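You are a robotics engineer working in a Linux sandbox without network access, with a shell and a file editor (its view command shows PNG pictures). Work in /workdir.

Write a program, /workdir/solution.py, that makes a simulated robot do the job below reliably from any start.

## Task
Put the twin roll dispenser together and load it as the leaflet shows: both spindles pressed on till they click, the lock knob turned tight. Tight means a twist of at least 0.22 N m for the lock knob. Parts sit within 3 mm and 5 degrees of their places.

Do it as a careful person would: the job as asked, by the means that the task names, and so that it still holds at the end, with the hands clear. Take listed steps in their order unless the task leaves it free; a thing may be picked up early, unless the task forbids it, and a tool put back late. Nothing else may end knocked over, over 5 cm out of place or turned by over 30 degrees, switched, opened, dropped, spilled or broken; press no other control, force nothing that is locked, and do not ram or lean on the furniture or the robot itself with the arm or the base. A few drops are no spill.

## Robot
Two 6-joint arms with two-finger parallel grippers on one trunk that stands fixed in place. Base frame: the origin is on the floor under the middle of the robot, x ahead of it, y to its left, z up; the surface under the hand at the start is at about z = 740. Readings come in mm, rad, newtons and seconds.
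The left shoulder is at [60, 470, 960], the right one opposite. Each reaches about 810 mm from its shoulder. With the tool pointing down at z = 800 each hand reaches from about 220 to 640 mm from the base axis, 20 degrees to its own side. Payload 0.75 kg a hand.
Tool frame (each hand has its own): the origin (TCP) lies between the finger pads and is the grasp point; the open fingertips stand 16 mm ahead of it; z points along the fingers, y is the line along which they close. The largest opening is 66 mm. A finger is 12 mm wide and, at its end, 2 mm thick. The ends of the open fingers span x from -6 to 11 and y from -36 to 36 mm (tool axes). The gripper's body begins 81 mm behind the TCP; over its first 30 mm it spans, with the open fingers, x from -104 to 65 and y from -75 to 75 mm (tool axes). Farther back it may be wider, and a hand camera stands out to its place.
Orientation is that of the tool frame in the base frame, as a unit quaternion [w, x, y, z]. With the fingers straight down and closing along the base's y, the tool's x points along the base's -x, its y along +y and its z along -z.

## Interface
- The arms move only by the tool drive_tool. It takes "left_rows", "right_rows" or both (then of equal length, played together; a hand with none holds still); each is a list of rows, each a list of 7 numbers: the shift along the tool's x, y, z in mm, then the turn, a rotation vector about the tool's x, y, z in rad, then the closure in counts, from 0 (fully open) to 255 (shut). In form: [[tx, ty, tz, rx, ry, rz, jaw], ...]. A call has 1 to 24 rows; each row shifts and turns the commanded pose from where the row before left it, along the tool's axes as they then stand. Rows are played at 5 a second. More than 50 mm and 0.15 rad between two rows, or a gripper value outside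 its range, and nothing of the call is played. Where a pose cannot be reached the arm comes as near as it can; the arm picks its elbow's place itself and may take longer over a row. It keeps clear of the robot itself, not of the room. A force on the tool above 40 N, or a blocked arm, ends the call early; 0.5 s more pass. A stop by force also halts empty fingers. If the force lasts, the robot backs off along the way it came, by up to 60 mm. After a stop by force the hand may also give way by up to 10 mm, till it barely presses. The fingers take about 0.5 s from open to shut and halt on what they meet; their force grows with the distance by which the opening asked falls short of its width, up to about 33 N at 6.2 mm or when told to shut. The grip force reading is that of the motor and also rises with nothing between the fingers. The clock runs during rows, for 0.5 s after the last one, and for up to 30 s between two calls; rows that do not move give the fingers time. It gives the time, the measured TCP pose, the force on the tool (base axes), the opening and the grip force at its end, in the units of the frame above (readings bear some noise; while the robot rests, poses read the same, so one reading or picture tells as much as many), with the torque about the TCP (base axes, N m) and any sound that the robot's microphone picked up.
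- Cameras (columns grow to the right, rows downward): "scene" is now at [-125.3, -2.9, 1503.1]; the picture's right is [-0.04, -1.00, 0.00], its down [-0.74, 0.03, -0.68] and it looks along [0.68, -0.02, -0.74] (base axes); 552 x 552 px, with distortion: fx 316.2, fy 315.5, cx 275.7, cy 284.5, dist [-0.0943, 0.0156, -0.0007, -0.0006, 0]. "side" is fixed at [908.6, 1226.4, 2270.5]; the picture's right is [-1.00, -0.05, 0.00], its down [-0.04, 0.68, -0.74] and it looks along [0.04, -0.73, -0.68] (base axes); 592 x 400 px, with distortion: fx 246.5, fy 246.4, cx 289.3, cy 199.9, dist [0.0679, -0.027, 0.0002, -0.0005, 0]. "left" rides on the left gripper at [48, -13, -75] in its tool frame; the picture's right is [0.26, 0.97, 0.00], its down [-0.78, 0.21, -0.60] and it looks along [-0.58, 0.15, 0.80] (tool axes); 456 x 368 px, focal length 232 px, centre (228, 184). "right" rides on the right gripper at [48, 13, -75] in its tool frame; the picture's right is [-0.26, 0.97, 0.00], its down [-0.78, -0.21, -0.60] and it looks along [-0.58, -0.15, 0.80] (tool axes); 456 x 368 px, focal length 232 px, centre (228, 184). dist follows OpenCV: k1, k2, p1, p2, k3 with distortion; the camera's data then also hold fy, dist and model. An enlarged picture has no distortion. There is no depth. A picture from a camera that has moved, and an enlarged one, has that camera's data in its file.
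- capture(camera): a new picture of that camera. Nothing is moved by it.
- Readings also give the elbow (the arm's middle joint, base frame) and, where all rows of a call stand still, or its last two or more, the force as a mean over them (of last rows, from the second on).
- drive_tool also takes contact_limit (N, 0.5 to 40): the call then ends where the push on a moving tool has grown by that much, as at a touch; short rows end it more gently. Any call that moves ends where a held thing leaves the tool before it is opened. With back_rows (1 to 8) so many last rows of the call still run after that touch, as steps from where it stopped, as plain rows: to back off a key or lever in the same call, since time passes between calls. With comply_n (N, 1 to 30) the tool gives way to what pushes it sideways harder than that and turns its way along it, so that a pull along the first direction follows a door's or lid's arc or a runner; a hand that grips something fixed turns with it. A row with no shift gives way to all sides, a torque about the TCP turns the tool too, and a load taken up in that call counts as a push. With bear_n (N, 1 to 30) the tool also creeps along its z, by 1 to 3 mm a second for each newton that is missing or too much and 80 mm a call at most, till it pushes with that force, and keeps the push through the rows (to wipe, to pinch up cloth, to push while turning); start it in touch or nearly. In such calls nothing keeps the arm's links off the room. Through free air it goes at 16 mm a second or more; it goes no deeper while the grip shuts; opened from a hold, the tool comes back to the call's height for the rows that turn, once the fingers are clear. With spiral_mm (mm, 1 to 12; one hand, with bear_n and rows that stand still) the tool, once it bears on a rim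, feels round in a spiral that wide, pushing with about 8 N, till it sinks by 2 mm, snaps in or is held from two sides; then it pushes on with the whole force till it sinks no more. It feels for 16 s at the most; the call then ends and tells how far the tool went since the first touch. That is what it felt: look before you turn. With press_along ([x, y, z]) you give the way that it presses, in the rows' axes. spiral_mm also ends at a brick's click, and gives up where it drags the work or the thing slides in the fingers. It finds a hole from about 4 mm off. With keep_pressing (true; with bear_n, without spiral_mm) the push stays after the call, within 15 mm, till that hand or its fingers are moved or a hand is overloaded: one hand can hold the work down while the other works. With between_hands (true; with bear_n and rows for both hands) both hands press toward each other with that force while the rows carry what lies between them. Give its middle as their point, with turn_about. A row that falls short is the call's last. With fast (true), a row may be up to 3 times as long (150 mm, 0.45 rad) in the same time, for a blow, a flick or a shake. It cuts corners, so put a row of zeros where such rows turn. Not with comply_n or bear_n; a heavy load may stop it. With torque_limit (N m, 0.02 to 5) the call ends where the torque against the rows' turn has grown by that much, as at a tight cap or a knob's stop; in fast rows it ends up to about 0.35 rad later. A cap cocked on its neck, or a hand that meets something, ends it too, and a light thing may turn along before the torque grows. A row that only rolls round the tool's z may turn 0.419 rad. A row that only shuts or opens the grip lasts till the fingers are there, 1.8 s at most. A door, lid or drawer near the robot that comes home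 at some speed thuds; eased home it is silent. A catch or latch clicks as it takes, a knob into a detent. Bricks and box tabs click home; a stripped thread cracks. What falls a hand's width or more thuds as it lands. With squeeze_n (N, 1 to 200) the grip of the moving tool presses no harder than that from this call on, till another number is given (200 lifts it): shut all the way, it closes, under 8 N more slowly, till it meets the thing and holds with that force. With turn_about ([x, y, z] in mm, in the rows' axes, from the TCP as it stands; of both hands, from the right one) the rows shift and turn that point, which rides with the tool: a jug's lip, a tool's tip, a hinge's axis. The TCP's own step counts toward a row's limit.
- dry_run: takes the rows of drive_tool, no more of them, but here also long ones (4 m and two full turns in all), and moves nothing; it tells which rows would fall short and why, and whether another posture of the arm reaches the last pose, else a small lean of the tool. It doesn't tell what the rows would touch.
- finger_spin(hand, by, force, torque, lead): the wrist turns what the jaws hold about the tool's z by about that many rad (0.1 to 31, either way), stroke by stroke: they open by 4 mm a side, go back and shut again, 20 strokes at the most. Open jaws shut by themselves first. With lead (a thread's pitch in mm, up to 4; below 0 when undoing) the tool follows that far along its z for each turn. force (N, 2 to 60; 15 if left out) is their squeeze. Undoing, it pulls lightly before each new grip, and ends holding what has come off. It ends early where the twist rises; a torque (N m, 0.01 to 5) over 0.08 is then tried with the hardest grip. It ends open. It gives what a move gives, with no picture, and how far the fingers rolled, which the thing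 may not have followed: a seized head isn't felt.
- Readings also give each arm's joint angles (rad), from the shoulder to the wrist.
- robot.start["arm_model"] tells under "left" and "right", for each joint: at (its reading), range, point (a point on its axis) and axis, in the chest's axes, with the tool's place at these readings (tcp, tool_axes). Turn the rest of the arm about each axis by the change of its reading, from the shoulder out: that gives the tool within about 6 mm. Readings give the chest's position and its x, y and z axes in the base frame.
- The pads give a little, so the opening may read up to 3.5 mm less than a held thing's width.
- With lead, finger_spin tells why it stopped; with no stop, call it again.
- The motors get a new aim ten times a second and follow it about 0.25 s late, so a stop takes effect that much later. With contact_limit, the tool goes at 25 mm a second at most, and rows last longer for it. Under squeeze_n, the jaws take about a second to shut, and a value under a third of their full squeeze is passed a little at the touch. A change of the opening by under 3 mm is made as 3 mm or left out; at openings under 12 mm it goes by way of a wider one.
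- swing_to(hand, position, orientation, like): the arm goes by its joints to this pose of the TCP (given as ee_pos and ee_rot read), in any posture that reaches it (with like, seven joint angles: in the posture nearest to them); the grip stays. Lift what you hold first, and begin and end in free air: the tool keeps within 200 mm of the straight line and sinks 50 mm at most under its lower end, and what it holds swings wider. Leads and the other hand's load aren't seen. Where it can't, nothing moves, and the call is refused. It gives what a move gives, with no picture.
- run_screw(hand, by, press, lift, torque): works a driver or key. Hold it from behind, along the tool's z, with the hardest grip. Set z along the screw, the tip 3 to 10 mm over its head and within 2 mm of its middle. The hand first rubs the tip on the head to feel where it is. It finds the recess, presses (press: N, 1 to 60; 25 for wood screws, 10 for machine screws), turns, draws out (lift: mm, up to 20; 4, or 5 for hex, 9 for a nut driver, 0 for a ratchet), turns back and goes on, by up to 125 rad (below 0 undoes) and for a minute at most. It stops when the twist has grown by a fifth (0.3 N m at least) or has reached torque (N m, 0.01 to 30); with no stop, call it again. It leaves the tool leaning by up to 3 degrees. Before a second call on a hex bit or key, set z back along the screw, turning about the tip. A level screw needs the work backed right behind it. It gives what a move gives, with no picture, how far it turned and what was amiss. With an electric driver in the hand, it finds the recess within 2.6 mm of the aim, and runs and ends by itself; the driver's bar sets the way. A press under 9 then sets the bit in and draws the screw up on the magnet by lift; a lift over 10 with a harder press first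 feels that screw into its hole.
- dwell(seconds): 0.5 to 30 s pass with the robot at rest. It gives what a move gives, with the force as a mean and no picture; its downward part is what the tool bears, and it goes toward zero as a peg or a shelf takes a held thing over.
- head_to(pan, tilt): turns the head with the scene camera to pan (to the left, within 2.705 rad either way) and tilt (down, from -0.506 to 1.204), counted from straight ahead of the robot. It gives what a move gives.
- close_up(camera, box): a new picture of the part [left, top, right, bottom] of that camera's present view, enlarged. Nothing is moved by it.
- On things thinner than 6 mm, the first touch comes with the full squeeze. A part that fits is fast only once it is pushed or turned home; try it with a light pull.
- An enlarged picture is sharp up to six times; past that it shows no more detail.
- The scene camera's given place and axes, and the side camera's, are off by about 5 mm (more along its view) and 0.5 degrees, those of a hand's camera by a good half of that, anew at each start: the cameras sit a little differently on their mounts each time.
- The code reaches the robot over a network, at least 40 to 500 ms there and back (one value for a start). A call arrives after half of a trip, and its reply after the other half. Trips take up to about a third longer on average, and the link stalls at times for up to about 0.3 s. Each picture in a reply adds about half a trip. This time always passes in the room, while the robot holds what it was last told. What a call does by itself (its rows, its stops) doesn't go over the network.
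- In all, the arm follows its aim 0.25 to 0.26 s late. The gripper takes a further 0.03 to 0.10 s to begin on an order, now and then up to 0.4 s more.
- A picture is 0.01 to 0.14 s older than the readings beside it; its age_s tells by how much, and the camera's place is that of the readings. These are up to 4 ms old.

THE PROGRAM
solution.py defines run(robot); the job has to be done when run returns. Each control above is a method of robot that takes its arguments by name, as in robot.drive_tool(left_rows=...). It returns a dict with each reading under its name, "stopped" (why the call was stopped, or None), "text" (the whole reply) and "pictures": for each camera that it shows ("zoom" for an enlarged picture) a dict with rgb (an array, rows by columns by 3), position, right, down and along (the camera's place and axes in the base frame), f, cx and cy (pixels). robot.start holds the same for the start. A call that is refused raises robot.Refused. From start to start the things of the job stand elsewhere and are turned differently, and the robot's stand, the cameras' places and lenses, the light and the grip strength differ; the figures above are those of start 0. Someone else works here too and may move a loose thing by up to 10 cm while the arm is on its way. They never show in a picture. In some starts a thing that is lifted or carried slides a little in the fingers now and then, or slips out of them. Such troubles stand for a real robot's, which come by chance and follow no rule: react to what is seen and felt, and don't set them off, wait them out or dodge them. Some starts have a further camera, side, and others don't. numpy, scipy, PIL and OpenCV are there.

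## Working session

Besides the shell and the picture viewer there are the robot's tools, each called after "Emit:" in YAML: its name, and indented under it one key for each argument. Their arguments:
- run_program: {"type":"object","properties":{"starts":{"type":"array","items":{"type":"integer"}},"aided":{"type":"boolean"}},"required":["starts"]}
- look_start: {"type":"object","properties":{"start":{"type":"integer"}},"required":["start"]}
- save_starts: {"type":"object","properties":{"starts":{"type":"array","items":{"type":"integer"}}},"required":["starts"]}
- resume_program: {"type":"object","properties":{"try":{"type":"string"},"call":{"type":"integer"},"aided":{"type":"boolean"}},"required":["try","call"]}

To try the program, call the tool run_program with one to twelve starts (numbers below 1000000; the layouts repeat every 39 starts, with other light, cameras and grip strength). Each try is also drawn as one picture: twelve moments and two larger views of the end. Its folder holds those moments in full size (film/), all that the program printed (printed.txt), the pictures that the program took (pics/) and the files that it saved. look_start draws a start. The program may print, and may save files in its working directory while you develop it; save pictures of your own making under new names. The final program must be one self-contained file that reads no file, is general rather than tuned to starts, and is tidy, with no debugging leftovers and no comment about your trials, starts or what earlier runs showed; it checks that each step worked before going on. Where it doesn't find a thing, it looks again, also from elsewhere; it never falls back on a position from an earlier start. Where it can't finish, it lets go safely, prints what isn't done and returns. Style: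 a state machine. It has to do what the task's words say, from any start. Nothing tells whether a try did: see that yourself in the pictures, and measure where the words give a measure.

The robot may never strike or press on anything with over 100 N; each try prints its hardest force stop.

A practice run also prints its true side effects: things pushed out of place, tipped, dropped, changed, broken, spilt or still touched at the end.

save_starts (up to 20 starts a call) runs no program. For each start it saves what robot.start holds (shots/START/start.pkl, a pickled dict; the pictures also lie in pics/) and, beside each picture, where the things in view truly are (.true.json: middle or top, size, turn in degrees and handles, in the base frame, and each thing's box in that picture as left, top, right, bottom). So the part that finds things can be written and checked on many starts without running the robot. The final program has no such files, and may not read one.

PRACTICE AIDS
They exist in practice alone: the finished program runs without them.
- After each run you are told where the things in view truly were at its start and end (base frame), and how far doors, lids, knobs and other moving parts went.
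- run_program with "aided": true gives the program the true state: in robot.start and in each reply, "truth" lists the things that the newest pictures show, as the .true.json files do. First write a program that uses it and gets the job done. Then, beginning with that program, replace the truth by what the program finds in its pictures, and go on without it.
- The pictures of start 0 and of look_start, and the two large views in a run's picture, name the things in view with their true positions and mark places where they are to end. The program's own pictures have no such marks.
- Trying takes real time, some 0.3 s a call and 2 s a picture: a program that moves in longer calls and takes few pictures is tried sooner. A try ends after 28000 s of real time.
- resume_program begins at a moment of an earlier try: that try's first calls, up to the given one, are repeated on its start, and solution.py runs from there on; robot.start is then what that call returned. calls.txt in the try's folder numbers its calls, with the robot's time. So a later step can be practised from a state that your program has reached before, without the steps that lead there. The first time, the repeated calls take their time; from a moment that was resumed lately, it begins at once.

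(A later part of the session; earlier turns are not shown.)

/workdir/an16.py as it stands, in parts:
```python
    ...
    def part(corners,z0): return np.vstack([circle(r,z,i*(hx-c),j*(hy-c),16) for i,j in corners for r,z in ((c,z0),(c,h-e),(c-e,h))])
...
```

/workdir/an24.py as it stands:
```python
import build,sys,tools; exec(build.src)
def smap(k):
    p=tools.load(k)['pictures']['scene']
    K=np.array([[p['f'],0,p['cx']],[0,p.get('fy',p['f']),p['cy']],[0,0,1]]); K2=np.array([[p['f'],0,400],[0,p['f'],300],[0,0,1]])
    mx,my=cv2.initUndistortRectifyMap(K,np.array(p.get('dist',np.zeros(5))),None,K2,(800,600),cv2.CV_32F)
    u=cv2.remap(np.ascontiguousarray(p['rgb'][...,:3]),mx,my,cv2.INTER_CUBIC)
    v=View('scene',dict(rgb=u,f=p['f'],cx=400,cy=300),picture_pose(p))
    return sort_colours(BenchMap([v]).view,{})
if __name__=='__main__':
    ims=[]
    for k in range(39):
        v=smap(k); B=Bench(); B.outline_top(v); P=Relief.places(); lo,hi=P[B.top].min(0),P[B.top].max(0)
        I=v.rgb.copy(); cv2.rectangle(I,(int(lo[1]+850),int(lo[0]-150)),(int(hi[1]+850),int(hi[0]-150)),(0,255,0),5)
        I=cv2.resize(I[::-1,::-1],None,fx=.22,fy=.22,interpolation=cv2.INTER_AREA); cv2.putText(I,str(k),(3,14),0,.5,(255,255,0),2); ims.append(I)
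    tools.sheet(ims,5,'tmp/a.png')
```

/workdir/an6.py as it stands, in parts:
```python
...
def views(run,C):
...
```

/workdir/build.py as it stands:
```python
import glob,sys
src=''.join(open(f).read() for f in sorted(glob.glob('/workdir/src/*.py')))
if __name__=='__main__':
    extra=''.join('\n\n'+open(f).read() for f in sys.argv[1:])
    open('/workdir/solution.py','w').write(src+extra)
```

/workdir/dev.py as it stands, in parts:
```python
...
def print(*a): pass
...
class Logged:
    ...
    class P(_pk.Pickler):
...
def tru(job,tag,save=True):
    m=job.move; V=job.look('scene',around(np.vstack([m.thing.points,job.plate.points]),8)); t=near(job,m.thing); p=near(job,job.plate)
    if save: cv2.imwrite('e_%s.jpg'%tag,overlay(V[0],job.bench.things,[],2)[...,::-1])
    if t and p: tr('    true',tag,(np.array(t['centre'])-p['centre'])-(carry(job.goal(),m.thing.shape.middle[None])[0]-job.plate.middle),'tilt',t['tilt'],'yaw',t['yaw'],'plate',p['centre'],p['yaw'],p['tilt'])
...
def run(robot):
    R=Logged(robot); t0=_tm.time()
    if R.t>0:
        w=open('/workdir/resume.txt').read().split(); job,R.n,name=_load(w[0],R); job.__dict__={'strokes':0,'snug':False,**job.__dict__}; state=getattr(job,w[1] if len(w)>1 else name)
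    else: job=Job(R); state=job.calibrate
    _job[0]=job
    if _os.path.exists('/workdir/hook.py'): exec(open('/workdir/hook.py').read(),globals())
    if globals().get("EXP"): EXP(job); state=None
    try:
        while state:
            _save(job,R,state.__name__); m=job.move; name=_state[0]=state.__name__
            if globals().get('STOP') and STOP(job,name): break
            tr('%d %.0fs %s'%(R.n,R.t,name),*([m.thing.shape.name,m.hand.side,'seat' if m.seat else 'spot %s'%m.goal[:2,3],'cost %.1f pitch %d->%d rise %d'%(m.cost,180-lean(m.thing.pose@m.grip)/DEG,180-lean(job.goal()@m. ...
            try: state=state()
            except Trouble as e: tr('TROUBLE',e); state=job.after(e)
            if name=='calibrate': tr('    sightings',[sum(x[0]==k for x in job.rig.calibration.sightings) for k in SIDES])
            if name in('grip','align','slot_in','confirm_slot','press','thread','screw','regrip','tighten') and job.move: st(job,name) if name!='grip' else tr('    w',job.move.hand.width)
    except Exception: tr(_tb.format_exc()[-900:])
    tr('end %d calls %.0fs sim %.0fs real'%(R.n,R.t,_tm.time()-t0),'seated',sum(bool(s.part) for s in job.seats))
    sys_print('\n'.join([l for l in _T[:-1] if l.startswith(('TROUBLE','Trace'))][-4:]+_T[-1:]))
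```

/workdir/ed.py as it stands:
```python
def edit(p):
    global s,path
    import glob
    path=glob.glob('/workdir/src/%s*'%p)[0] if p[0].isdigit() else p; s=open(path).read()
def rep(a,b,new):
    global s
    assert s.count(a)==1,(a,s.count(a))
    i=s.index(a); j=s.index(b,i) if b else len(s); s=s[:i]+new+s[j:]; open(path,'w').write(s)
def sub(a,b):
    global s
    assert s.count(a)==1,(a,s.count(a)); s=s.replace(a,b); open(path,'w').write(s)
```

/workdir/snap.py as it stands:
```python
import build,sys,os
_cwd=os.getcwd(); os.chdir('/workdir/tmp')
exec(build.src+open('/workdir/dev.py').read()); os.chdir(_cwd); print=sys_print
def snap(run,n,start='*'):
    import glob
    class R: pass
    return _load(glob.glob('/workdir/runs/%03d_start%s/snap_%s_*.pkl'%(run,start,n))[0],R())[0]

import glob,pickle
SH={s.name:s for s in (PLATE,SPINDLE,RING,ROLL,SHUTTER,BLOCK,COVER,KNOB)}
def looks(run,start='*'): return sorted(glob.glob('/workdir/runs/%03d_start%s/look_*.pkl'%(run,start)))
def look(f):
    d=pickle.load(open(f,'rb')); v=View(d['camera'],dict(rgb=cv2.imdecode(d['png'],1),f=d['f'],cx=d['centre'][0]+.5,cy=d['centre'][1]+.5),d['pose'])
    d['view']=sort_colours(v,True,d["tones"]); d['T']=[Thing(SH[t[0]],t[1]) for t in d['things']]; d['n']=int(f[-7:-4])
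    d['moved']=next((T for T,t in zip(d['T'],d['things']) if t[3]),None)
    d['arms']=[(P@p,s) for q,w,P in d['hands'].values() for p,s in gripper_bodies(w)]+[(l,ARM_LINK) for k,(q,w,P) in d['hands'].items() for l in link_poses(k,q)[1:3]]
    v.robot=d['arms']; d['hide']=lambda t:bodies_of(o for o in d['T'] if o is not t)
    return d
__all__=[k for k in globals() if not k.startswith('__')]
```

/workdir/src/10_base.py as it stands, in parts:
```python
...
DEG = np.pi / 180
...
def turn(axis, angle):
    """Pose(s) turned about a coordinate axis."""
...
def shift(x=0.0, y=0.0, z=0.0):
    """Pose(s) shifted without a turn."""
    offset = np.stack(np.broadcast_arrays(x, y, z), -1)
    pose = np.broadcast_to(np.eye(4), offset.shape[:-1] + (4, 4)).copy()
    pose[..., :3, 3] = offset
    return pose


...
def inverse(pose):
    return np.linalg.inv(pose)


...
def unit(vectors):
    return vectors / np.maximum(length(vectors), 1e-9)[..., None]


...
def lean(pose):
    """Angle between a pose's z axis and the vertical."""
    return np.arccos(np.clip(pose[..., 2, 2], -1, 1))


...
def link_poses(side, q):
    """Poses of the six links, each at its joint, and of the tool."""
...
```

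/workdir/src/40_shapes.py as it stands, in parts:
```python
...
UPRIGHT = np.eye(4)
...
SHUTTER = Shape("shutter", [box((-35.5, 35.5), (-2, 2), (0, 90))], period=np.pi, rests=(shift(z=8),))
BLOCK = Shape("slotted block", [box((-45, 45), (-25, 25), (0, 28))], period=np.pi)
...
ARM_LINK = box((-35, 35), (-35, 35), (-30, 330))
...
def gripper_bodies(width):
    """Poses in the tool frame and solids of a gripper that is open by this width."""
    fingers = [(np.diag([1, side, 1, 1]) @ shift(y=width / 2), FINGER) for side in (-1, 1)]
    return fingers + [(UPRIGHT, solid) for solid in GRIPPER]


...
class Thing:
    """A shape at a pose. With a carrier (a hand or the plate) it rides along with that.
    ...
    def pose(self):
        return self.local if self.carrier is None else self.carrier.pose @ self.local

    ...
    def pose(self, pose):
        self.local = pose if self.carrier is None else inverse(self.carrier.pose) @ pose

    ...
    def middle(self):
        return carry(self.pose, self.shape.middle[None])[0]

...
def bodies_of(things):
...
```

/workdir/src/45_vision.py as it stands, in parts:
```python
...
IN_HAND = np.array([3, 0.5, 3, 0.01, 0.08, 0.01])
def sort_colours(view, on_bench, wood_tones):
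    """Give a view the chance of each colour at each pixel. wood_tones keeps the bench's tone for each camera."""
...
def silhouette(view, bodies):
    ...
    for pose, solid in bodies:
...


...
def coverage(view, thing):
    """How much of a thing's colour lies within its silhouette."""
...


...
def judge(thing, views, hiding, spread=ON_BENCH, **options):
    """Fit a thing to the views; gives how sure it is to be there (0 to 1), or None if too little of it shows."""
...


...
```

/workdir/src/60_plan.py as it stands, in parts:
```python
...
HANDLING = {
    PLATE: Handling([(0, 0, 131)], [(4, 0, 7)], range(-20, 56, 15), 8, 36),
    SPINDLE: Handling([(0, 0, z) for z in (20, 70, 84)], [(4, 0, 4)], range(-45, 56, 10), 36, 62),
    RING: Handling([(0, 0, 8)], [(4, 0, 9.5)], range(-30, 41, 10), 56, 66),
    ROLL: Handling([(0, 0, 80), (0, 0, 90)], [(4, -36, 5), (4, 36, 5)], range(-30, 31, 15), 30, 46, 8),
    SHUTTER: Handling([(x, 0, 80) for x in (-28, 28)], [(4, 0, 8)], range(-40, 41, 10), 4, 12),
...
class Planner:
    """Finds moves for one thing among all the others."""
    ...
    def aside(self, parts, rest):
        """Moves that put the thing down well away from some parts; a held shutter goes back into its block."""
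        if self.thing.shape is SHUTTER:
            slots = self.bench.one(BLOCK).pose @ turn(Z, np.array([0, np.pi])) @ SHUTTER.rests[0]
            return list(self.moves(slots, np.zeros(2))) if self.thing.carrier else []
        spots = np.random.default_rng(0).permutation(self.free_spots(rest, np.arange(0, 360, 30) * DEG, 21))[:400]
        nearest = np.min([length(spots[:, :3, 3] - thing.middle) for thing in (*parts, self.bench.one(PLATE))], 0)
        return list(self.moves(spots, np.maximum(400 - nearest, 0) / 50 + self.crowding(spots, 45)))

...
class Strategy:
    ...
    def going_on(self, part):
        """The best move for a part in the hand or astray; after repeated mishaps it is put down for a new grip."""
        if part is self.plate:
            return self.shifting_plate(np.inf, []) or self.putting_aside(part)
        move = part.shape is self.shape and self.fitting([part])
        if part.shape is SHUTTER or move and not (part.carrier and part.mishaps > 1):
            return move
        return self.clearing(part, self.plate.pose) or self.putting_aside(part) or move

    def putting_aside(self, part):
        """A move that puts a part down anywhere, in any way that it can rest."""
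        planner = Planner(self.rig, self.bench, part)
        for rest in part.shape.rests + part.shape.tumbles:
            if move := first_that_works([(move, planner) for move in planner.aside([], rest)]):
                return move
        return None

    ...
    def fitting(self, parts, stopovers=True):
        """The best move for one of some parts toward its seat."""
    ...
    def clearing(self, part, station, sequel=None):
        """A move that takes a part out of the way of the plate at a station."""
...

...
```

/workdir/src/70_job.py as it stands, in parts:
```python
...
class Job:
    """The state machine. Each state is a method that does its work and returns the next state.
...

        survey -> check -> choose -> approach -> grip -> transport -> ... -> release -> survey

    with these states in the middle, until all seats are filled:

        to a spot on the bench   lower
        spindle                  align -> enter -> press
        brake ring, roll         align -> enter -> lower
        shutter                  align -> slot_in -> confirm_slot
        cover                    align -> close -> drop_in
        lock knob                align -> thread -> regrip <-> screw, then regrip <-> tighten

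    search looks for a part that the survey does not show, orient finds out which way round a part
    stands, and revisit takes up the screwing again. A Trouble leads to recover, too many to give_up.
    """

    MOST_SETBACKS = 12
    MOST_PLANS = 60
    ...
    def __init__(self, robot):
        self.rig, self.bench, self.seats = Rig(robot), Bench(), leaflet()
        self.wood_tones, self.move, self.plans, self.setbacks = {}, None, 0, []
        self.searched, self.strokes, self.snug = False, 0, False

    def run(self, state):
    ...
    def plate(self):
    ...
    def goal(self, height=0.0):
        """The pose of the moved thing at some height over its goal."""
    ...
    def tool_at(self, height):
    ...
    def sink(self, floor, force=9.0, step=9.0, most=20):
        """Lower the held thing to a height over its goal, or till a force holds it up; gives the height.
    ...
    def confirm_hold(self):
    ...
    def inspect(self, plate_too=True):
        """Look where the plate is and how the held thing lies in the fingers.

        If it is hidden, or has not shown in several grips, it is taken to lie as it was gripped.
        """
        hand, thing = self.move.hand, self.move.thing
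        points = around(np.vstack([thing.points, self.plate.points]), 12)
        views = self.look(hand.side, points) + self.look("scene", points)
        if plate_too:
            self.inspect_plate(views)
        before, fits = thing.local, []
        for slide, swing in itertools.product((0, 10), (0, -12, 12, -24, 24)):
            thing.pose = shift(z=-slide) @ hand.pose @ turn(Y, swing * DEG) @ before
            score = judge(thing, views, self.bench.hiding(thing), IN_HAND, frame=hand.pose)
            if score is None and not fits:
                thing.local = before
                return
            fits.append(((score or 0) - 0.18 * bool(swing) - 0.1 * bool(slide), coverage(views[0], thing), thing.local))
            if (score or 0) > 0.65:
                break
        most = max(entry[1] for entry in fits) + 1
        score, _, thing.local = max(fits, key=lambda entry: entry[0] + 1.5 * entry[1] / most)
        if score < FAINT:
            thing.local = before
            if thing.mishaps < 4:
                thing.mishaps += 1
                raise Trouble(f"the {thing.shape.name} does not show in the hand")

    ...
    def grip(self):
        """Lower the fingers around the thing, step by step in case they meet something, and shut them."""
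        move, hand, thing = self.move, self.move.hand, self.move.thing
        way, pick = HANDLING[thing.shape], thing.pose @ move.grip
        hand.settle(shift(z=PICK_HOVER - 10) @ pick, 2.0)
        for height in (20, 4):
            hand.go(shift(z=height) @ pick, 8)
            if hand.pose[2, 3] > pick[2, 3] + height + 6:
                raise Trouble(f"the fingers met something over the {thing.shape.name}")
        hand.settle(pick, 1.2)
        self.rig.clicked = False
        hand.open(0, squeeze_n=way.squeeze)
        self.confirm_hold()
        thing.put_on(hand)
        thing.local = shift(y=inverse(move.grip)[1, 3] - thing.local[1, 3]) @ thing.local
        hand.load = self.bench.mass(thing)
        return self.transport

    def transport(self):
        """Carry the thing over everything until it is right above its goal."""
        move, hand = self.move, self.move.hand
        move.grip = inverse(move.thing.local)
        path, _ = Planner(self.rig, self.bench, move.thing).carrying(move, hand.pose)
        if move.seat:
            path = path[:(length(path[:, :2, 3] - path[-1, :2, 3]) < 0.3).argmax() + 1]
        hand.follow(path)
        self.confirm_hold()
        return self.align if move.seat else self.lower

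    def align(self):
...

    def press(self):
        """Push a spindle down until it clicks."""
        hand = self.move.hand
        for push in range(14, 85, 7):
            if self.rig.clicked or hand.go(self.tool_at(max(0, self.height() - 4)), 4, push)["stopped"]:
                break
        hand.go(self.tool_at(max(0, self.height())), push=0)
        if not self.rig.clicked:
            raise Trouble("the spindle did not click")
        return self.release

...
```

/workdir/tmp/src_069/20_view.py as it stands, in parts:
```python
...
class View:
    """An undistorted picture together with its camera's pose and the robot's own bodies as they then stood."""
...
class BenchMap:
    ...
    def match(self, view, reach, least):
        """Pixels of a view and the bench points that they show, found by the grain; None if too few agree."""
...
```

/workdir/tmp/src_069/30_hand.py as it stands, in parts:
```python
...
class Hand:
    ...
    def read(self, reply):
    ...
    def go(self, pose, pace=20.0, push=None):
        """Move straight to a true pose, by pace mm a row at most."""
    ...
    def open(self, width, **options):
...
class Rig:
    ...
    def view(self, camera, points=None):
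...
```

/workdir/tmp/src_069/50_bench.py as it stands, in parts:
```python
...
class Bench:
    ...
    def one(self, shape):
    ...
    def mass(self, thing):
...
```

```bash
cd /workdir && sed -i 's/sort_colours(BenchMap(\[v\]).view,{})/BenchMap([v]).view/' an24.py && (OMP_NUM_THREADS=1 OPENBLAS_NUM_THREADS=1 nohup python3 stress.py 0 400 1 > tmp/s1.txt 2>&1 &) ; sleep 45; cat tmp/s1.txt; grep -l "approach shutter" runs/0[5-7]*/trace.txt | wc -l; for f in runs/0[5-7]*/trace.txt; do awk -v f=$f '/approach/{s=($4=="shutter")} s&&/align rel/{gsub(/[\[\]]/," "); if($7>4||$7<-4||$3>4||$3<-4) print f,$0}' $f; done | cut -c1-120 | head -60
```

```text
0 L0 13s n14 [R<3 555,225] [k<5 450,510] [P> 330,45] s< [s<10 269,641] s< r< ~ r< ~ R< [R<6 525,375] R< Sh>4 C> k<
1 L1 24s n14 [R<3 585,660] [s<4 435,593] [s<4 349,434] [k<4 585,540] [P<5 330,60] ~ s< ~ s<3 r< r< R< R< Sh> C> k<
145
runs/059_start129/trace.txt     align rel  -6.4 -0.4 22.8   -0.3  6.5 -0.3  F  -5.0, -7.55, -0.41  w 2.90
runs/059_start129/trace.txt     align rel   10.    2.  103.3    1.1 -7.3  0.4  F  -1.82, -3.19, 0.55  w 2.90
runs/059_start137/trace.txt     align rel  11.1 -0.4 96.3   -0.4 -8.1 -0.1  F  6.55, 4.06, 1.33  w 2.80
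runs/060_start134/trace.txt     align rel  -13.8   3.2  15.6   0.  0.1 0.1  F  2.99, 6.57, -1.56  w 2.80
runs/060_start134/trace.txt     align rel  13.6  1.  31.2    -1.4 -15.6   0.5  F  -3.4, -7.77, 0.19  w 2.80
runs/060_start134/trace.txt     align rel  -54.4  11.2  36.    -0.6 -1.3 -0.1  F  -1.55, -4.74, -1.26  w 2.80
runs/060_start134/trace.txt     align rel  -60.2   9.9  18.    -0.1  0.4  0.   F  3.42, 7.38, 0.13  w 2.80
runs/060_start134/trace.txt     align rel  -70.4  12.5  17.    -0.4 -0.1 -0.1  F  2.17, 5.53, -0.49  w 2.80
runs/060_start134/trace.txt     align rel  -72.9  12.4  19.4   -0.2  0.1  0.   F  -0.33, -1.79, 0.74  w 2.80
runs/060_start134/trace.txt     align rel  -92.4  16.7  15.8   -0.2  0.3 -0.1  F  -0.12, 0.3, 0.67  w 2.80
runs/060_start134/trace.txt     align rel  -88.5  12.1   9.6   -1.1 -3.7  0.3  F  3.54, 9.34, 7.91  w 2.80
runs/060_start134/trace.txt     align rel  -85.7  12.6   9.8   -1.3 -5.3  0.9  F  3.69, 9.05, 12.17  w 2.80
runs/060_start134/trace.txt     align rel  -78.5  10.5   8.    -2.  -8.   0.8  F  2.06, 5.27, 18.2  w 2.80
runs/061_start159/trace.txt     align rel   10.4   0.8 146.6    1.  -8.7  0.6  F  12.98, 2.91, 2.02  w 2.90
runs/061_start159/trace.txt     align rel  -15.1  -3.   53.1   -0.  10.1  0.3  F  -9.52, -1.34, 0.07  w 2.90
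runs/061_start159/trace.txt     align rel  -20.2  -4.7  47.4   -0.6  9.8  0.3  F  6.19, 0.96, 1.02  w 2.90
runs/061_start159/trace.txt     align rel  -9.8 -0.2 21.9   0.1 8.1 0.2  F  1.22, 0.35, 1.7  w 2.90
runs/061_start159/trace.txt     align rel   12.5   0.  144.2     1.1 -10.8   0.3  F  12.13, 2.77, 1.12  w 2.90
runs/061_start159/trace.txt     align rel    7.8  -0.8 136.9    0.2 -5.7 -0.   F  13.04, 3.0, 1.11  w 2.90
runs/061_start159/trace.txt     align rel   10.9   0.8 141.5     0.8 -11.    0.2  F  12.45, 3.12, 1.59  w 2.90
runs/061_start160/trace.txt     align rel   25.2  -0.9 125.7     0.4 -17.3   0.6  F  -3.9, -7.36, -2.59  w 2.90
runs/061_start175/trace.txt     align rel   29.7  -0.3 122.5     0.3 -20.9   0.6  F  -6.31, -9.02, -3.06  w 2.90
runs/071_start266/trace.txt     align rel  -29.2   2.6 122.6    0.3 20.3  0.9  F  -4.18, -8.48, -2.8  w 3.00
runs/071_start266/trace.txt     align rel  -14.9  -0.5  42.8   -0.1 10.   0.3  F  -2.97, -7.38, -0.45  w 3.00
runs/071_start266/trace.txt     align rel   27.5 -12.1  20.3   -0.2 -0.2  0.2  F  5.6, 14.7, -0.77  w 3.00
runs/071_start266/trace.txt     align rel   26.8 -11.4  54.7    0.9  1.5 -0.3  F  -2.77, -7.04, -0.16  w 3.00
runs/071_start266/trace.txt     align rel   11.6 -13.1  20.9   0.3 9.7 0.2  F  0.24, -0.08, 1.8  w 2.90
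runs/071_start266/trace.txt     align rel   54.7 -23.   22.3    0.4 -0.2 -0.1  F  -3.07, -8.34, -0.13  w 2.90
runs/071_start266/trace.txt     align rel   63.9 -26.8  22.3   0.3 0.4 0.1  F  0.37, 1.8, -0.02  w 2.90
runs/071_start266/trace.txt     align rel   64.5 -27.7  23.     0.3  0.8 -0.2  F  -2.1, -6.95, 0.09  w 2.90
runs/071_start266/trace.txt     align rel   49.4 -26.5  14.6   0.7 9.8 0.1  F  2.94, 7.98, -0.31  w 3.00
runs/071_start266/trace.txt     align rel   61.4 -19.1   6.2   2.4 6.2 2.2  F  -1.62, -4.67, 0.97  w 3.00
runs/071_start266/trace.txt     align rel   62.  -19.1   7.8   2.3 5.3 2.1  F  -3.29, -10.59, 0.41  w 2.90
runs/071_start266/trace.txt     align rel   63.1 -19.8   8.8   2.  5.3 1.8  F  -0.78, -2.84, 0.61  w 3.00
runs/071_start266/trace.txt     align rel   44.7 -20.2   6.     2.3 15.6  2.4  F  -2.79, -9.23, 0.19  w 2.90
runs/071_start266/trace.txt     align rel   52.6 -10.6  -8.2    3.8 10.1  5.5  F  -0.28, 5.1, 3.75  w 2.90
runs/072_start277/trace.txt     align rel   30.9   1.  126.7     0.2 -21.5   0.2  F  -4.0, -6.76, -2.36  w 3.00
runs/072_start283/trace.txt     align rel  33.5 -0.4 37.9    -0.2 -23.9  -0.4  F  0.22, 0.62, 1.78  w 3.00
```

```bash
cd /workdir && cat > an80.py <<'E'
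from snap import *
import sys,re,os
def pairs(d):
    L=sorted(glob.glob(d+'/look_*.pkl'),key=lambda f:int(f.split('look_')[1][:-4]))
    T=open(d+'/trace.txt').read().split('\n'); span=[]; s=False
    for l in T:
        m=re.match(r'(\d+) \d+s (\w+)( \w+)?',l)
        if m and m[2]=='approach': s=m[3]==' shutter'
        if m and s and m[2]=='align': span.append(int(m[1]))
    if not span: return
    for a,b in zip(L,L[1:]):
        n=int(a.split('look_')[1][:-4])
        if not span[0]<n<span[0]+12 or int(b.split('look_')[1][:-4])!=n+1: continue
        x=pickle.load(open(a,'rb'))
        if x['state']=='align' and x['camera']!='scene': yield n,a,b
def load(f):
    d=pickle.load(open(f,'rb')); v=View(d['camera'],dict(rgb=cv2.imdecode(d['png'],1),f=d['f'],cx=d['centre'][0]+.5,cy=d['centre'][1]+.5),d['pose'])
    d['view']=sort_colours(v,True,d["tones"]); d['T']=[Thing(SH[t[0]],t[1]) for t in d['things']]
    d['moved']=next((T for T,t in zip(d['T'],d['things']) if t[3]),None)
    v.robot=[(P@p,s) for k,(q,w,P) in d['hands'].items() for p,s in (gripper_bodies(w)[:2] if k==v.camera else gripper_bodies(w))]+[(l,ARM_LINK) for k,(q,w,P) in d['hands'].items() if k!=v.camera for l in link_poses(k,q)[1:3]]
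    return d
def dice(view,thing):
    free=silhouette(view,view.robot)==0 if view.camera=='scene' else 1
    c=view.colours[thing.shape]*free; s=silhouette(view,thing.bodies)*free
    return float((c*s).sum()),float(s.sum())
if __name__=='__main__':
  for d in sorted(glob.glob('runs/0[67]*_start*')):
    if not os.path.exists(d+'/trace.txt'): continue
    for n,fa,fb in list(pairs(d))[:2]:
        a,b=load(fa),load(fb); t=b['moved']; H=b['hands'][a['camera']][2]; V=[a['view'],b['view']]
        tt=[x for x in b['truth'] or [] if x['name']=='shutter']
        face=abs(unit(V[1].eye-t.middle)@t.pose[:3,1]); before=inverse(H)@t.pose; out=[]
        for slide,swing in itertools.product((0,10),(0,-12,12,-24,24)):
            t.pose=shift(z=-slide)@H@turn(Y,swing*DEG)@before
            s=judge(t,V,bodies_of(o for o in b['T'] if o is not t),IN_HAND,frame=H)
            out.append((slide,swing,s,lean(t.pose)/DEG,*dice(V[0],t),*dice(V[1],t),t.middle[2]))
        pickle.dump((d,n,face,tt[0]['tilt'] if tt else None,tt[0]['centre'][2] if tt else None,out),open('tmp/sh_fits.pkl','ab'))
E
rm -f tmp/sh_fits.pkl; time OMP_NUM_THREADS=1 python3 an80.py 2>&1 | tail -5; cat > an81.py <<'E'
import pickle,numpy as np
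R=[]; f=open('tmp/sh_fits.pkl','rb')
while True:
    try: R.append(pickle.load(f))
    except EOFError: break
print(len(R))
def old(o):
    F=[]
    for x in o:
        if x[2] is None and not F: return None
        F.append(x)
        if (x[2] or 0)>.65: break
    most=max(x[4] for x in F)+1
    return max(F,key=lambda x:(x[2] or 0)-.18*bool(x[1])-.1*bool(x[0])+1.5*x[4]/most)
for d,n,face,tilt,z,o in R:
    b=old(o)
    if tilt is None: continue
    e=None if b is None else b[3]-tilt
    if face<.15 or tilt>3 or e is None or abs(e)>2.5: print(d[5:],n,'face %.2f tilt %d plain %s'%(face,tilt,o[0][2] and round(o[0][2],2)),'->',b and '%d/%d s%.2f lean %.1f dz %.1f'%(*b[:4],b[8]-z),'BAD' if e is None or abs(e)>3 else '')
E
python3 an81.py
```

```text
200
060_start134 425 face 0.57 tilt 4 plain 0.96 -> 0/0 s0.96 lean 4.2 dz 1.2 
060_start137 613 face 0.01 tilt 0 plain 0.86 -> 0/0 s0.86 lean 0.1 dz 0.7 
060_start137 621 face 0.01 tilt 0 plain 0.88 -> 0/0 s0.88 lean 0.1 dz 0.4 
060_start146 426 face 0.57 tilt 5 plain 0.87 -> 0/0 s0.87 lean 4.4 dz -0.5 
061_start159 414 face 0.67 tilt 0 plain 0.58 -> 0/0 s0.58 lean 3.6 dz -1.3 BAD
061_start160 380 face 0.57 tilt 18 plain 0.45 -> 0/-12 s0.92 lean 17.3 dz 0.6 
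061_start175 446 face 0.60 tilt 21 plain 0.43 -> 0/24 s0.84 lean 20.9 dz 0.5 
064_start200 421 face 0.10 tilt 2 plain 0.82 -> 0/0 s0.82 lean 1.4 dz 0.8 
064_start200 425 face 0.08 tilt 1 plain 0.81 -> 0/0 s0.81 lean 0.9 dz -0.4 
064_start204 424 face 0.03 tilt 0 plain 0.88 -> 0/0 s0.88 lean 0.6 dz -2.7 
064_start204 432 face 0.02 tilt 1 plain 0.71 -> 0/0 s0.71 lean 0.8 dz -2.1 
064_start205 454 face 0.01 tilt 9 plain 0.86 -> 0/0 s0.86 lean 7.1 dz 3.8 
064_start205 462 face 0.00 tilt 2 plain 0.86 -> 0/0 s0.86 lean 0.6 dz 5.0 
064_start231 524 face 0.63 tilt 4 plain 0.88 -> 0/0 s0.88 lean 3.8 dz -0.2 
065_start199 394 face 0.57 tilt 4 plain 0.92 -> 0/0 s0.92 lean 3.2 dz 0.2 
065_start203 442 face 0.56 tilt 4 plain 0.9 -> 0/0 s0.90 lean 3.9 dz 0.1 
065_start213 404 face 0.59 tilt 4 plain 0.91 -> 0/0 s0.91 lean 4.3 dz 0.6 
067_start239 358 face 0.02 tilt 0 plain 0.78 -> 0/0 s0.78 lean 1.4 dz 1.4 
067_start239 365 face 0.01 tilt 1 plain 0.67 -> 0/0 s0.67 lean 2.2 dz -1.1 
070_start258 474 face 0.00 tilt 0 plain 0.9 -> 0/0 s0.90 lean 0.7 dz 1.7 
070_start258 479 face 0.00 tilt 1 plain 0.5 -> 0/0 s0.50 lean 2.7 dz -1.8 
070_start260 421 face 0.57 tilt 5 plain 0.98 -> 0/0 s0.98 lean 4.9 dz 0.1 
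070_start262 519 face 0.06 tilt 0 plain 0.77 -> 0/0 s0.77 lean 0.3 dz 1.8 
070_start262 524 face 0.05 tilt 0 plain 0.62 -> 0/0 s0.62 lean 2.1 dz -0.0 
071_start266 557 face 0.59 tilt 20 plain 0.44 -> 0/24 s0.82 lean 20.3 dz 0.8 
071_start268 440 face 0.03 tilt 0 plain 0.78 -> 0/0 s0.78 lean 0.3 dz 2.2 
071_start268 447 face 0.03 tilt 0 plain 0.68 -> 0/0 s0.68 lean 0.1 dz 1.6 
072_start277 414 face 0.59 tilt 22 plain 0.32 -> 0/-12 s0.78 lean 21.5 dz 3.9 
072_start278 365 face 0.00 tilt 4 plain 0.89 -> 0/0 s0.89 lean 4.1 dz 1.9 
072_start278 373 face 0.01 tilt 1 plain 0.76 -> 0/0 s0.76 lean 0.1 dz 1.7 
072_start282 430 face 0.01 tilt 0 plain 0.89 -> 0/0 s0.89 lean 0.4 dz -0.1 
072_start282 435 face 0.01 tilt 0 plain 0.82 -> 0/0 s0.82 lean 0.3 dz -1.5 
072_start283 437 face 0.01 tilt 0 plain 0.68 -> 0/0 s0.68 lean 1.5 dz -0.2 
072_start283 441 face 0.01 tilt 2 plain 0.6 -> 0/-24 s0.79 lean 23.9 dz 12.0 BAD
072_start285 412 face 0.01 tilt 1 plain 0.74 -> 0/0 s0.74 lean 0.4 dz 0.2 
072_start285 419 face 0.01 tilt 1 plain 0.5 -> 0/0 s0.50 lean 1.0 dz -1.1 
real	2m48.567s
user	2m44.218s
sys	0m0.765s
```

```bash
cd /workdir && cat >> an81.py <<'E'
for d,n,face,tilt,z,o in R:
    if (d[-3:],n) in (('283',441),('285',419),('258',479),('277',414),('159',414)):
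        print(d,n,tilt)
        for x in o: print('   ',np.round([v or 0 for v in x],2))
E
python3 an81.py | tail -56; cat tmp/s1.txt | wc -l; grep FAIL tmp/s1.txt
```

```text
  4.101000e+03  1.006895e+04  1.082600e+04  9.129300e+02]
    [0.00000e+00 1.20000e+01 2.20000e-01 9.05000e+00 2.73493e+03 6.00000e+03
 6.11415e+03 9.21400e+03 9.32080e+02]
    [ 0.000000e+00 -2.400000e+01  9.400000e-01  2.183000e+01  2.809630e+03
  3.896000e+03  1.034084e+04  1.096900e+04  9.096100e+02]
    [0.00000e+00 2.40000e+01 1.60000e-01 1.99200e+01 2.60598e+03 6.73700e+03
 4.54395e+03 8.95100e+03 9.40480e+02]
    [1.00000e+01 0.00000e+00 4.30000e-01 7.86000e+00 2.78963e+03 4.10300e+03
 9.08138e+03 1.09310e+04 9.11810e+02]
    [ 1.000000e+01 -1.200000e+01  9.400000e-01  2.159000e+01  2.794340e+03
  3.729000e+03  1.033714e+04  1.092200e+04  9.093600e+02]
    [1.00000e+01 1.20000e+01 2.60000e-01 1.11900e+01 2.72482e+03 4.84600e+03
 6.61978e+03 9.91000e+03 9.23330e+02]
    [ 1.000000e+01 -2.400000e+01  9.400000e-01  2.178000e+01  2.809610e+03
  3.887000e+03  1.034084e+04  1.096900e+04  9.094100e+02]
    [1.00000e+01 2.40000e+01 1.70000e-01 2.14800e+01 2.63407e+03 5.49500e+03
 5.24869e+03 9.53800e+03 9.31440e+02]
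runs/072_start283 441 2
    [0.0000e+00 0.0000e+00 6.0000e-01 1.6000e+00 9.9639e+02 3.2280e+03
 3.4350e+02 4.5100e+02 8.0890e+02]
    [ 0.00000e+00 -1.20000e+01  6.10000e-01  8.34000e+00  1.03806e+03
  3.34300e+03  3.41180e+02  4.88000e+02  8.13830e+02]
    [0.0000e+00 1.2000e+01 5.0000e-01 1.2200e+01 8.3106e+02 3.3300e+03
 2.3067e+02 2.5800e+02 8.0645e+02]
    [ 0.00000e+00 -2.40000e+01  7.90000e-01  2.38800e+01  1.01575e+03
  3.69800e+03  3.45510e+02  6.38000e+02  8.23000e+02]
    [0.0000e+00 2.4000e+01 2.1000e-01 2.9040e+01 5.7101e+02 3.7300e+03
 0.0000e+00 0.0000e+00 8.0501e+02]
    [1.0000e+01 0.0000e+00 5.4000e-01 2.7000e+00 6.3549e+02 2.7510e+03
 3.4454e+02 5.1200e+02 7.9976e+02]
    [ 1.0000e+01 -1.2000e+01  7.2000e-01  1.2960e+01  9.0499e+02  2.7600e+03
  3.4029e+02  5.9200e+02  8.0627e+02]
    [1.0000e+01 1.2000e+01 5.2000e-01 7.2200e+00 6.2051e+02 2.8190e+03
 3.4260e+02 4.3300e+02 7.9833e+02]
    [ 1.0000e+01 -2.4000e+01  6.9000e-01  2.4310e+01  9.3778e+02  3.0020e+03
  3.4397e+02  6.9200e+02  8.1305e+02]
    [1.000e+01 2.400e+01 4.400e-01 2.430e+01 3.293e+02 3.131e+03 1.109e+02
 1.220e+02 7.956e+02]
runs/072_start285 419 1
    [0.0000e+00 0.0000e+00 5.0000e-01 9.9000e-01 7.6566e+02 3.9220e+03
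 4.6320e+01 5.6000e+01 8.1087e+02]
    [   0.    -12.      0.      7.22  785.64 4475.     49.62   64.    816.71]
    [0.0000e+00 1.2000e+01 1.5000e-01 1.5490e+01 5.6314e+02 3.8850e+03
 0.0000e+00 0.0000e+00 8.0714e+02]
    [   0.    -24.      0.     23.76  763.   5138.     47.29  168.    824.89]
    [0.0000e+00 2.4000e+01 1.3000e-01 2.7690e+01 3.9958e+02 3.9760e+03
 0.0000e+00 0.0000e+00 8.0558e+02]
    [1.0000e+01 0.0000e+00 4.5000e-01 7.2000e-01 4.5213e+02 3.0640e+03
 4.7240e+01 1.1200e+02 8.0104e+02]
    [  10.    -12.      0.     10.35  639.78 3463.     47.31  192.    806.63]
    [1.0000e+01 1.2000e+01 1.3000e-01 1.5390e+01 2.7049e+02 3.1720e+03
 0.0000e+00 0.0000e+00 7.9696e+02]
    [ 1.0000e+01 -2.4000e+01  4.6000e-01  2.3280e+01  6.8077e+02  4.0990e+03
  4.7360e+01  2.3200e+02  8.1422e+02]
    [1.0000e+01 2.4000e+01 1.9000e-01 2.7110e+01 2.6207e+02 3.2950e+03
 0.0000e+00 0.0000e+00 7.9579e+02]
14
```

```bash
cd /workdir && cat > e.py <<'E'
from ed import *
edit('60')
sub('''        """Moves that put the thing down well away from some parts; a held shutter goes back into its block."""
        if self.thing.shape is SHUTTER:
            slots = self.bench.one(BLOCK).pose @ turn(Z, np.array([0, np.pi])) @ SHUTTER.rests[0]
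''','''        """Moves that put the thing down well away from some parts; a held shutter rests only in its block."""
        if rest is SHUTTER.rests[0]:
            slots = self.bench.one(BLOCK).pose @ turn(Z, np.array([0, np.pi])) @ rest
''')
sub('''        move = part.shape is self.shape and self.fitting([part])
        if part.shape is SHUTTER or move and not (part.carrier and part.mishaps > 1):
            return move
        return self.clearing(part, self.plate.pose) or self.putting_aside(part) or move

    def putting_aside(self, part):
        """A move that puts a part down anywhere, in any way that it can rest."""
        planner = Planner(self.rig, self.bench, part)
        for rest in part.shape.rests + part.shape.tumbles:
''','''        move = part.shape is self.shape and self.fitting([part])
        if part.shape is SHUTTER:
            return part.carrier and (not move or part.mishaps % 3 == 2) and self.putting_aside(part, UPRIGHT) or move
        if move and not (part.carrier and part.mishaps > 1):
            return move
        return self.clearing(part, self.plate.pose) or self.putting_aside(part) or move

    def putting_aside(self, part, *rests):
        """A move that puts a part down anywhere, in one of some ways or else in any way that it can rest."""
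        planner = Planner(self.rig, self.bench, part)
        for rest in rests or part.shape.rests + part.shape.tumbles:
''')
edit('70')
sub('''        shutter                  align -> slot_in -> confirm_slot
''','''        shutter                  align -> slot_in -> confirm_slot, or rehold if it has slid in the fingers
''')
sub('''        self.searched, self.strokes, self.snug = False, 0, False
''','''        self.searched, self.first_hold, self.strokes, self.snug = False, None, 0, False
''')
sub('''        before, fits = thing.local, []
''','''        before, fits = thing.local, []
        # Seen edge-on, the shutter fits a wrong swing almost as well as the true one.
        doubt = 0.3 if thing.shape is SHUTTER else 0.18
''')
sub('''            fits.append(((score or 0) - 0.18 * bool(swing) - 0.1 * bool(slide), coverage(views[0], thing), thing.local))
''','''            handicap = doubt * bool(swing) + 0.1 * bool(slide)
            fits.append(((score or 0) - handicap, coverage(views[0], thing), thing.local))
''')
sub('''        hand.load = self.bench.mass(thing)
        return self.transport
''','''        self.first_hold, hand.load = thing.local, self.bench.mass(thing)
        return self.transport
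''')
sub('''        return self.align if move.seat else self.lower
''','''        if move.seat:
            return self.align
        return self.rehold if move.thing.shape is SHUTTER else self.lower
''')
sub('''    def press(self):''','''    def rehold(self):
        """Press the shutter's lower edge on the bench with loose fingers, so that it slides back to its first hold."""
        hand, shutter = self.move.hand, self.move.thing
        shutter.local = self.first_hold
        shutter.mishaps += 1
        hand.go(self.tool_at(40), push=0)
        self.sink(0, most=5)
        hand.open(0, squeeze_n=2)
        if self.sink(-2, step=5) < 4:
            hand.open(HANDLING[SHUTTER].opening)
        hand.open(0, squeeze_n=HANDLING[SHUTTER].squeeze)
        self.confirm_hold()
        shutter.pose = self.goal()
        return self.choose

    def press(self):''')
edit('dev.py')
sub("if name in('grip',","if name in('rehold','grip',")
sub("job.__dict__={'strokes':0,","job.__dict__={'first_hold':job.move and inverse(job.move.grip),'strokes':0,")
E
python3 e.py && python3 build.py dev.py && cat rs && cat > hook.py <<'E'
_rh=Job.rehold
def rehold(job):
    tru(job,'before%d'%job.rig.robot.n); r=_rh(job); tru(job,'after%d'%job.rig.robot.n); return r
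Job.rehold=rehold
def STOP(job,name): return name=='choose' and len(job.empty)<3
E
./rs 71 556 align 266
```

```text
#!/bin/bash
# rs RUN CALL STATE : set the resume point
cd /workdir; f=$(ls runs/$(printf %03d $1)_start${4:-*}/snap_$2_$3.pkl 2>/dev/null | head -1); [ -z "$f" ] && f=$(ls runs/$(printf %03d $1)_start${4:-*}/snap_$2[._]*pkl | head -1); echo "/workdir/$f $3" > resume.txt; cat resume.txt; python3 build.py dev.py
/workdir/runs/071_start266/snap_556_align.pkl align
```

Emit:
resume_program:
  try: "071_start266"
  call: 556
  aided: true

```text
start 266: the program ran to its end; ended at 1237 s after 91 calls; force stops 0; side effects: none; picture: runs/073_start266/film.png
truly, at the start (base frame, mm): back plate middle [507.0, -52.0, 811.0], turned -86.0 degrees; dispenser cover middle [548.0, -421.0, 805.0], turned 35.0 degrees; shutter middle [319.0, -177.0, 793.0], turned -113.0 degrees; brake ring middle [389.0, 298.0, 745.0], turned 120.0 degrees; pink toilet roll middle [519.0, 205.0, 789.0], turned 172.0 degrees; brake ring middle [277.0, -42.0, 745.0], turned 113.0 degrees; pink toilet roll middle [547.0, 352.0, 789.0], turned 125.0 degrees; lock knob middle [362.0, 14.0, 751.0], turned -110.0 degrees; roll spindle middle [378.0, 159.0, 758.0], turned 40.0 degrees; roll spindle middle [639.0, 49.0, 758.0], turned 78.0 degrees; slotted block middle [319.0, -177.0, 754.0], turned -113.0 degrees
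truly, at the end (base frame, mm): back plate middle [347.0, 60.0, 811.0], turned -86.0 degrees; dispenser cover middle [548.0, -421.0, 805.0], turned 35.0 degrees; shutter middle [287.0, 9.0, 789.0], turned 94.0 degrees; brake ring middle [342.0, 122.0, 749.0], turned 35.0 degrees; pink toilet roll middle [353.0, -5.0, 803.0], turned -180.0 degrees; brake ring middle [352.0, -4.0, 749.0], turned 98.0 degrees; pink toilet roll middle [340.0, 121.0, 803.0], turned 72.0 degrees; lock knob middle [521.0, 205.0, 751.0], turned 93.0 degrees; roll spindle middle [342.0, 122.0, 796.0], turned 63.0 degrees; roll spindle middle [352.0, -3.0, 796.0], turned -143.0 degrees
end 647 calls 1237s sim 224s real seated 7
```

```bash
cd /workdir; cut -c1-150 runs/073_start266/trace.txt | grep -v "fit back"; wc -l tmp/s1.txt; grep FAIL tmp/s1.txt
```

```text
556 1067s align
   fit shutter ['r', 's'] 0.45 [-0.52  8.16 -5.97] [17.02  1.47  0.17]
   fit shutter ['r', 's'] 0.04 [ 0.09 -3.38  0.24] [-3.08 -0.14 -0.07]
   fit shutter ['r', 's'] 0.57 [ 0.63  0.12 -4.66] [8.08 0.22 0.6 ]
   fit shutter ['r', 's'] 0.10 [-0.14  1.91 -0.29] [-0.55 -0.04  0.01]
   fit shutter ['r', 's'] 0.79 [  1.03  -5.15 -15.52] [-3.63 -0.6   0.48]
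    align rel [-29.2   2.9 122.2] [ 0.4 20.3  0.9] F [-4.19, -8.68, -3.02] w 3.00
558 1067s choose
558 1067s transport
560 1079s rehold
    true before560 [-1.87  1.1  22.5 ] tilt 5 yaw 149.00 plate [342.0, 57.0, 811.0] -86.00 0
    562 p0 to 40 rel [-1.  -0.4 39.1] [ 0.  -0.2 -0. ] F [-5.01, 2.63, -0.23] w 3.00
    563 p0 to 30 rel [ 1.5 -1.  33.1] [ 0.  -0.3 -0. ] F [-3.15, 0.94, 5.67] w 3.00
    564 p0 to 24 rel [ 2.8  0.4 32.8] [ 0.2 -0.8 -0.1] F [-2.79, 1.5, 18.26] w 3.00
    566 p0 to 21 rel [ 1.3  0.3 20.9] [ 0.2 -0.4 -0.1] F [-0.52, 0.23, 2.73] w 3.80
    567 p0 to 16 rel [ 2.   0.2 16.1] [ 0.2 -0.4 -0.1] F [0.13, -0.15, 2.67] w 3.80
    568 p0 to 11 rel [ 1.4  0.1 11.6] [ 0.1 -0.5 -0.1] F [1.21, -0.61, 3.87] w 3.80
    569 p0 to 7 rel [1.7 0.1 8.2] [ 0.1 -0.5 -0.1] F [-0.49, 0.17, 5.21] w 3.80
    570 p0 to 3 rel [2.2 0.1 5.5] [ 0.1 -0.5 -0.1] F [-0.46, 0.23, 5.07] w 3.80
    571 p0 to 1 rel [2.5 0.2 1.7] [ 0.1 -0.5 -0.1] F [0.17, -0.2, 5.23] w 3.80
    572 p0 to -2 rel [ 2.1  0.3 -1.6] [ 0.1 -0.4 -0. ] F [-0.14, 0.33, 5.18] w 4.00
    true after574 [ 2.13 -0.9   0.5 ] tilt 0 yaw 150.00 plate [342.0, 57.0, 811.0] -86.00 0
    rehold rel [ 0. -0.  0.] [-0.  0. -0.] F [-0.56, 0.39, 0.06] w 3.00
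575 1100s choose
575 1100s transport
577 1108s rehold
    true before577 [ 2.13  1.1  19.5 ] tilt 4 yaw -150.00 plate [342.0, 57.0, 811.0] -86.00 0
    579 p0 to 40 rel [-2.6  0.3 40.4] [ 0.2 -0.1  0.2] F [0.36, 0.43, -4.25] w 3.00
    580 p0 to 31 rel [ 0.6 -0.1 33.5] [ 0.1 -0.5  0.2] F [-1.63, -0.76, 1.18] w 3.00
    581 p0 to 25 rel [ 3.7 -0.8 27.4] [ 0.  -0.8  0.2] F [0.78, 0.12, 1.73] w 3.00
    582 p0 to 18 rel [ 0.6 -0.2 19.6] [ 0.1 -0.3  0.3] F [0.49, 0.57, 1.89] w 3.00
    583 p0 to 11 rel [ 1.4 -0.  12.7] [ 0.1 -0.5  0.3] F [1.06, 0.54, 2.21] w 3.00
    584 p0 to 4 rel [1.3 0.3 5.9] [ 0.2 -0.5  0.4] F [1.02, 0.32, 1.87] w 3.00
    585 p0 to 0 rel [0.7 0.2 3.5] [ 0.1 -0.3  0.3] F [-1.15, -0.34, 3.99] w 3.00
    586 p0 to 0 rel [ 1.5 -0.1  3.3] [ 0.1 -0.5  0.3] F [0.11, -0.32, 5.81] w 3.00
    587 p5 to 0 rel [ 1.2 -0.1  2.8] [ 0.1 -0.5  0.3] F [-1.57, -0.34, 7.09] w 3.00
    589 p0 to -2 rel [ 0.1 -0.2 -0.2] [ 0.  -0.1  0.2] F [0.62, 0.04, 3.06] w 3.80
    true after591 [1.13 1.1  0.5 ] tilt 0 yaw -150.00 plate [342.0, 57.0, 811.0] -86.00 0
    rehold rel [-0.  0. -0.] [ 0. -0. -0.] F [1.74, 0.56, 5.14] w 3.00
592 1128s choose
592 1128s transport
593 1133s rehold
    true before593 [ 2.13  0.1  23.5 ] tilt 0 yaw -150.00 plate [342.0, 57.0, 811.0] -86.00 0
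    595 p0 to 40 rel [-1.  -0.8 37.5] [ 0.2  0.4 -0. ] F [0.08, -0.1, -3.83] w 3.00
    596 p0 to 28 rel [ 0.6 -0.5 29.8] [ 0.2  0.2 -0. ] F [1.07, -0.06, 2.22] w 3.00
    597 p0 to 21 rel [-0.7 -0.2 22. ] [0.2 0.2 0. ] F [0.94, 0.09, 1.87] w 3.00
    598 p0 to 13 rel [-0.4 -0.2 13.5] [0.2 0.2 0. ] F [0.86, 0.36, 2.15] w 3.00
    599 p0 to 4 rel [0.  0.4 4.5] [0.3 0.2 0. ] F [1.57, 0.53, 1.88] w 3.00
    600 p0 to 0 rel [0.3 0.3 1.2] [0.3 0.2 0. ] F [1.02, 0.17, 2.0] w 3.00
    true after603 [1.13 2.1  0.5 ] tilt 0 yaw -150.00 plate [342.0, 57.0, 811.0] -86.00 0
    rehold rel [0. 0. 0.] [-0. -0.  0.] F [1.86, 0.67, 0.17] w 3.00
604 1148s choose
604 1148s transport
606 1157s align
   fit shutter ['r', 's'] 0.91 [ 1.07 -0.62  0.24] [-0.31 -0.58  0.  ]
   fit shutter ['r', 's'] 0.81 [ 0.22  0.09 -0.54] [-0.15  0.06 -0.04]
    align rel [-0.  -0.2 20.9] [-0.2 -0.2 -0.2] F [-3.73, -7.7, -0.35] w 3.00
614 1165s slot_in
    615 p0 to 24 rel [15.1  1.2 24.4] [-0.1 -8.1 -0.1] F [-3.86, -8.55, -0.53] w 3.00
    617 p0 to 19 rel [15.1  0.6 18.6] [-0.1 -8.6  0. ] F [0.07, 0.11, 1.35] w 3.00
    618 p0 to 14 rel [13.8  0.7 16. ] [ 0.1 -8.2 -0.1] F [-0.24, -0.23, 2.12] w 3.00
    619 p0 to 11 rel [13.3  0.2 13.8] [ 0.1 -8.3  0. ] F [0.95, 2.61, 2.77] w 3.00
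    620 p0 to 9 rel [12.2  0.1 12.2] [ 0.2 -8.1  0.1] F [0.49, 1.84, 2.79] w 3.00
    621 p0 to 11 rel [-2.   1.9 12. ] [-0.1 -7.9 -0.2] F [-4.35, -11.06, -0.4] w 3.00
    622 p0 to 7 rel [-3.2  1.8  8.6] [0.2 0.6 0.1] F [3.62, 8.41, -0.79] w 3.00
    623 p0 to -0 rel [-1.6 -0.8  2.9] [0.1 0.3 0.1] F [-2.06, -2.59, 5.8] w 3.00
    624 p0 to -2 rel [-1.  -0.8  1.1] [0.1 0.1 0.1] F [-2.4, -3.34, 4.07] w 3.00
    625 p0 to -2 rel [-1.3 -0.7  0.8] [0.2 0.2 0.1] F [-0.7, 1.17, 3.45] w 3.00
    626 p5 to -2 rel [-0.9 -0.9 -0.2] [0.2 0.1 0.3] F [-2.7, -2.79, 4.94] w 3.00
    slot_in rel [-2.5  1.1 -0.2] [0.2 0.1 0.3] F [-2.7, -2.79, 4.94] w 3.00
626 1188s confirm_slot
   fit shutter ['r', 's'] 0.78 [ 0.29  0.24 -1.01] [-0.03 -0.12 -0.01]
    confirm_slot rel [ 0.2  0.5 -1.2] [0.3 0.  0.7] F [-2.7, -2.79, 4.94] w 3.00
628 1188s release
    629 p0 to -1 rel [ 0.7  0.6 -1.3] [ 0.3 -0.1  0.8] F [-0.24, 0.77, 3.63] w 3.00
630 1191s survey
638 1206s check
   fit shutter ['s', 'r'] 0.89 [-3.18  0.31 -3.26] [ 0.29 -3.84  0.02]
   fit shutter ['s', 'r'] 0.23 [  1.33  -5.26 -14.62] [ 0.95  0.43 -0.26]
   fit shutter ['s', 'r'] 0.26 [  2.22   6.68 -22.57] [-1.32  4.54  1.09]
   fit shutter ['s', 'r'] 0.56 [-3.66  0.16  4.71] [ 0.26 -4.11  0.03]
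   fit shutter ['s', 'r'] 0.16 [ 1.79 -3.32 -8.37] [ 0.87  1.18 -0.27]
   fit shutter ['s', 'r'] 0.18 [  3.21   4.32 -10.33] [-1.44  4.09  0.8 ]
   fit shutter ['s', 'r'] 0.48 [-3.89  0.12 -0.57] [ 0.19 -5.03 -0.01]
   fit shutter ['s', 'r'] 0.16 [ 3.22 -3.14 -7.26] [ 0.59  3.01 -0.61]
   fit shutter ['s', 'r'] 0.20 [ 2.79  4.1  -9.35] [-1.24  2.93  0.68]
end 647 calls 1237s sim 224s real seated 7
89 tmp/s1.txt
55 L16 20s n9 ~ [R<3 360,405] [s<4 510,487] [r<3 600,435] [P>16 420,120] s< s< r< r> R< ~ FAIL@9 there is no way to fit the roll
```

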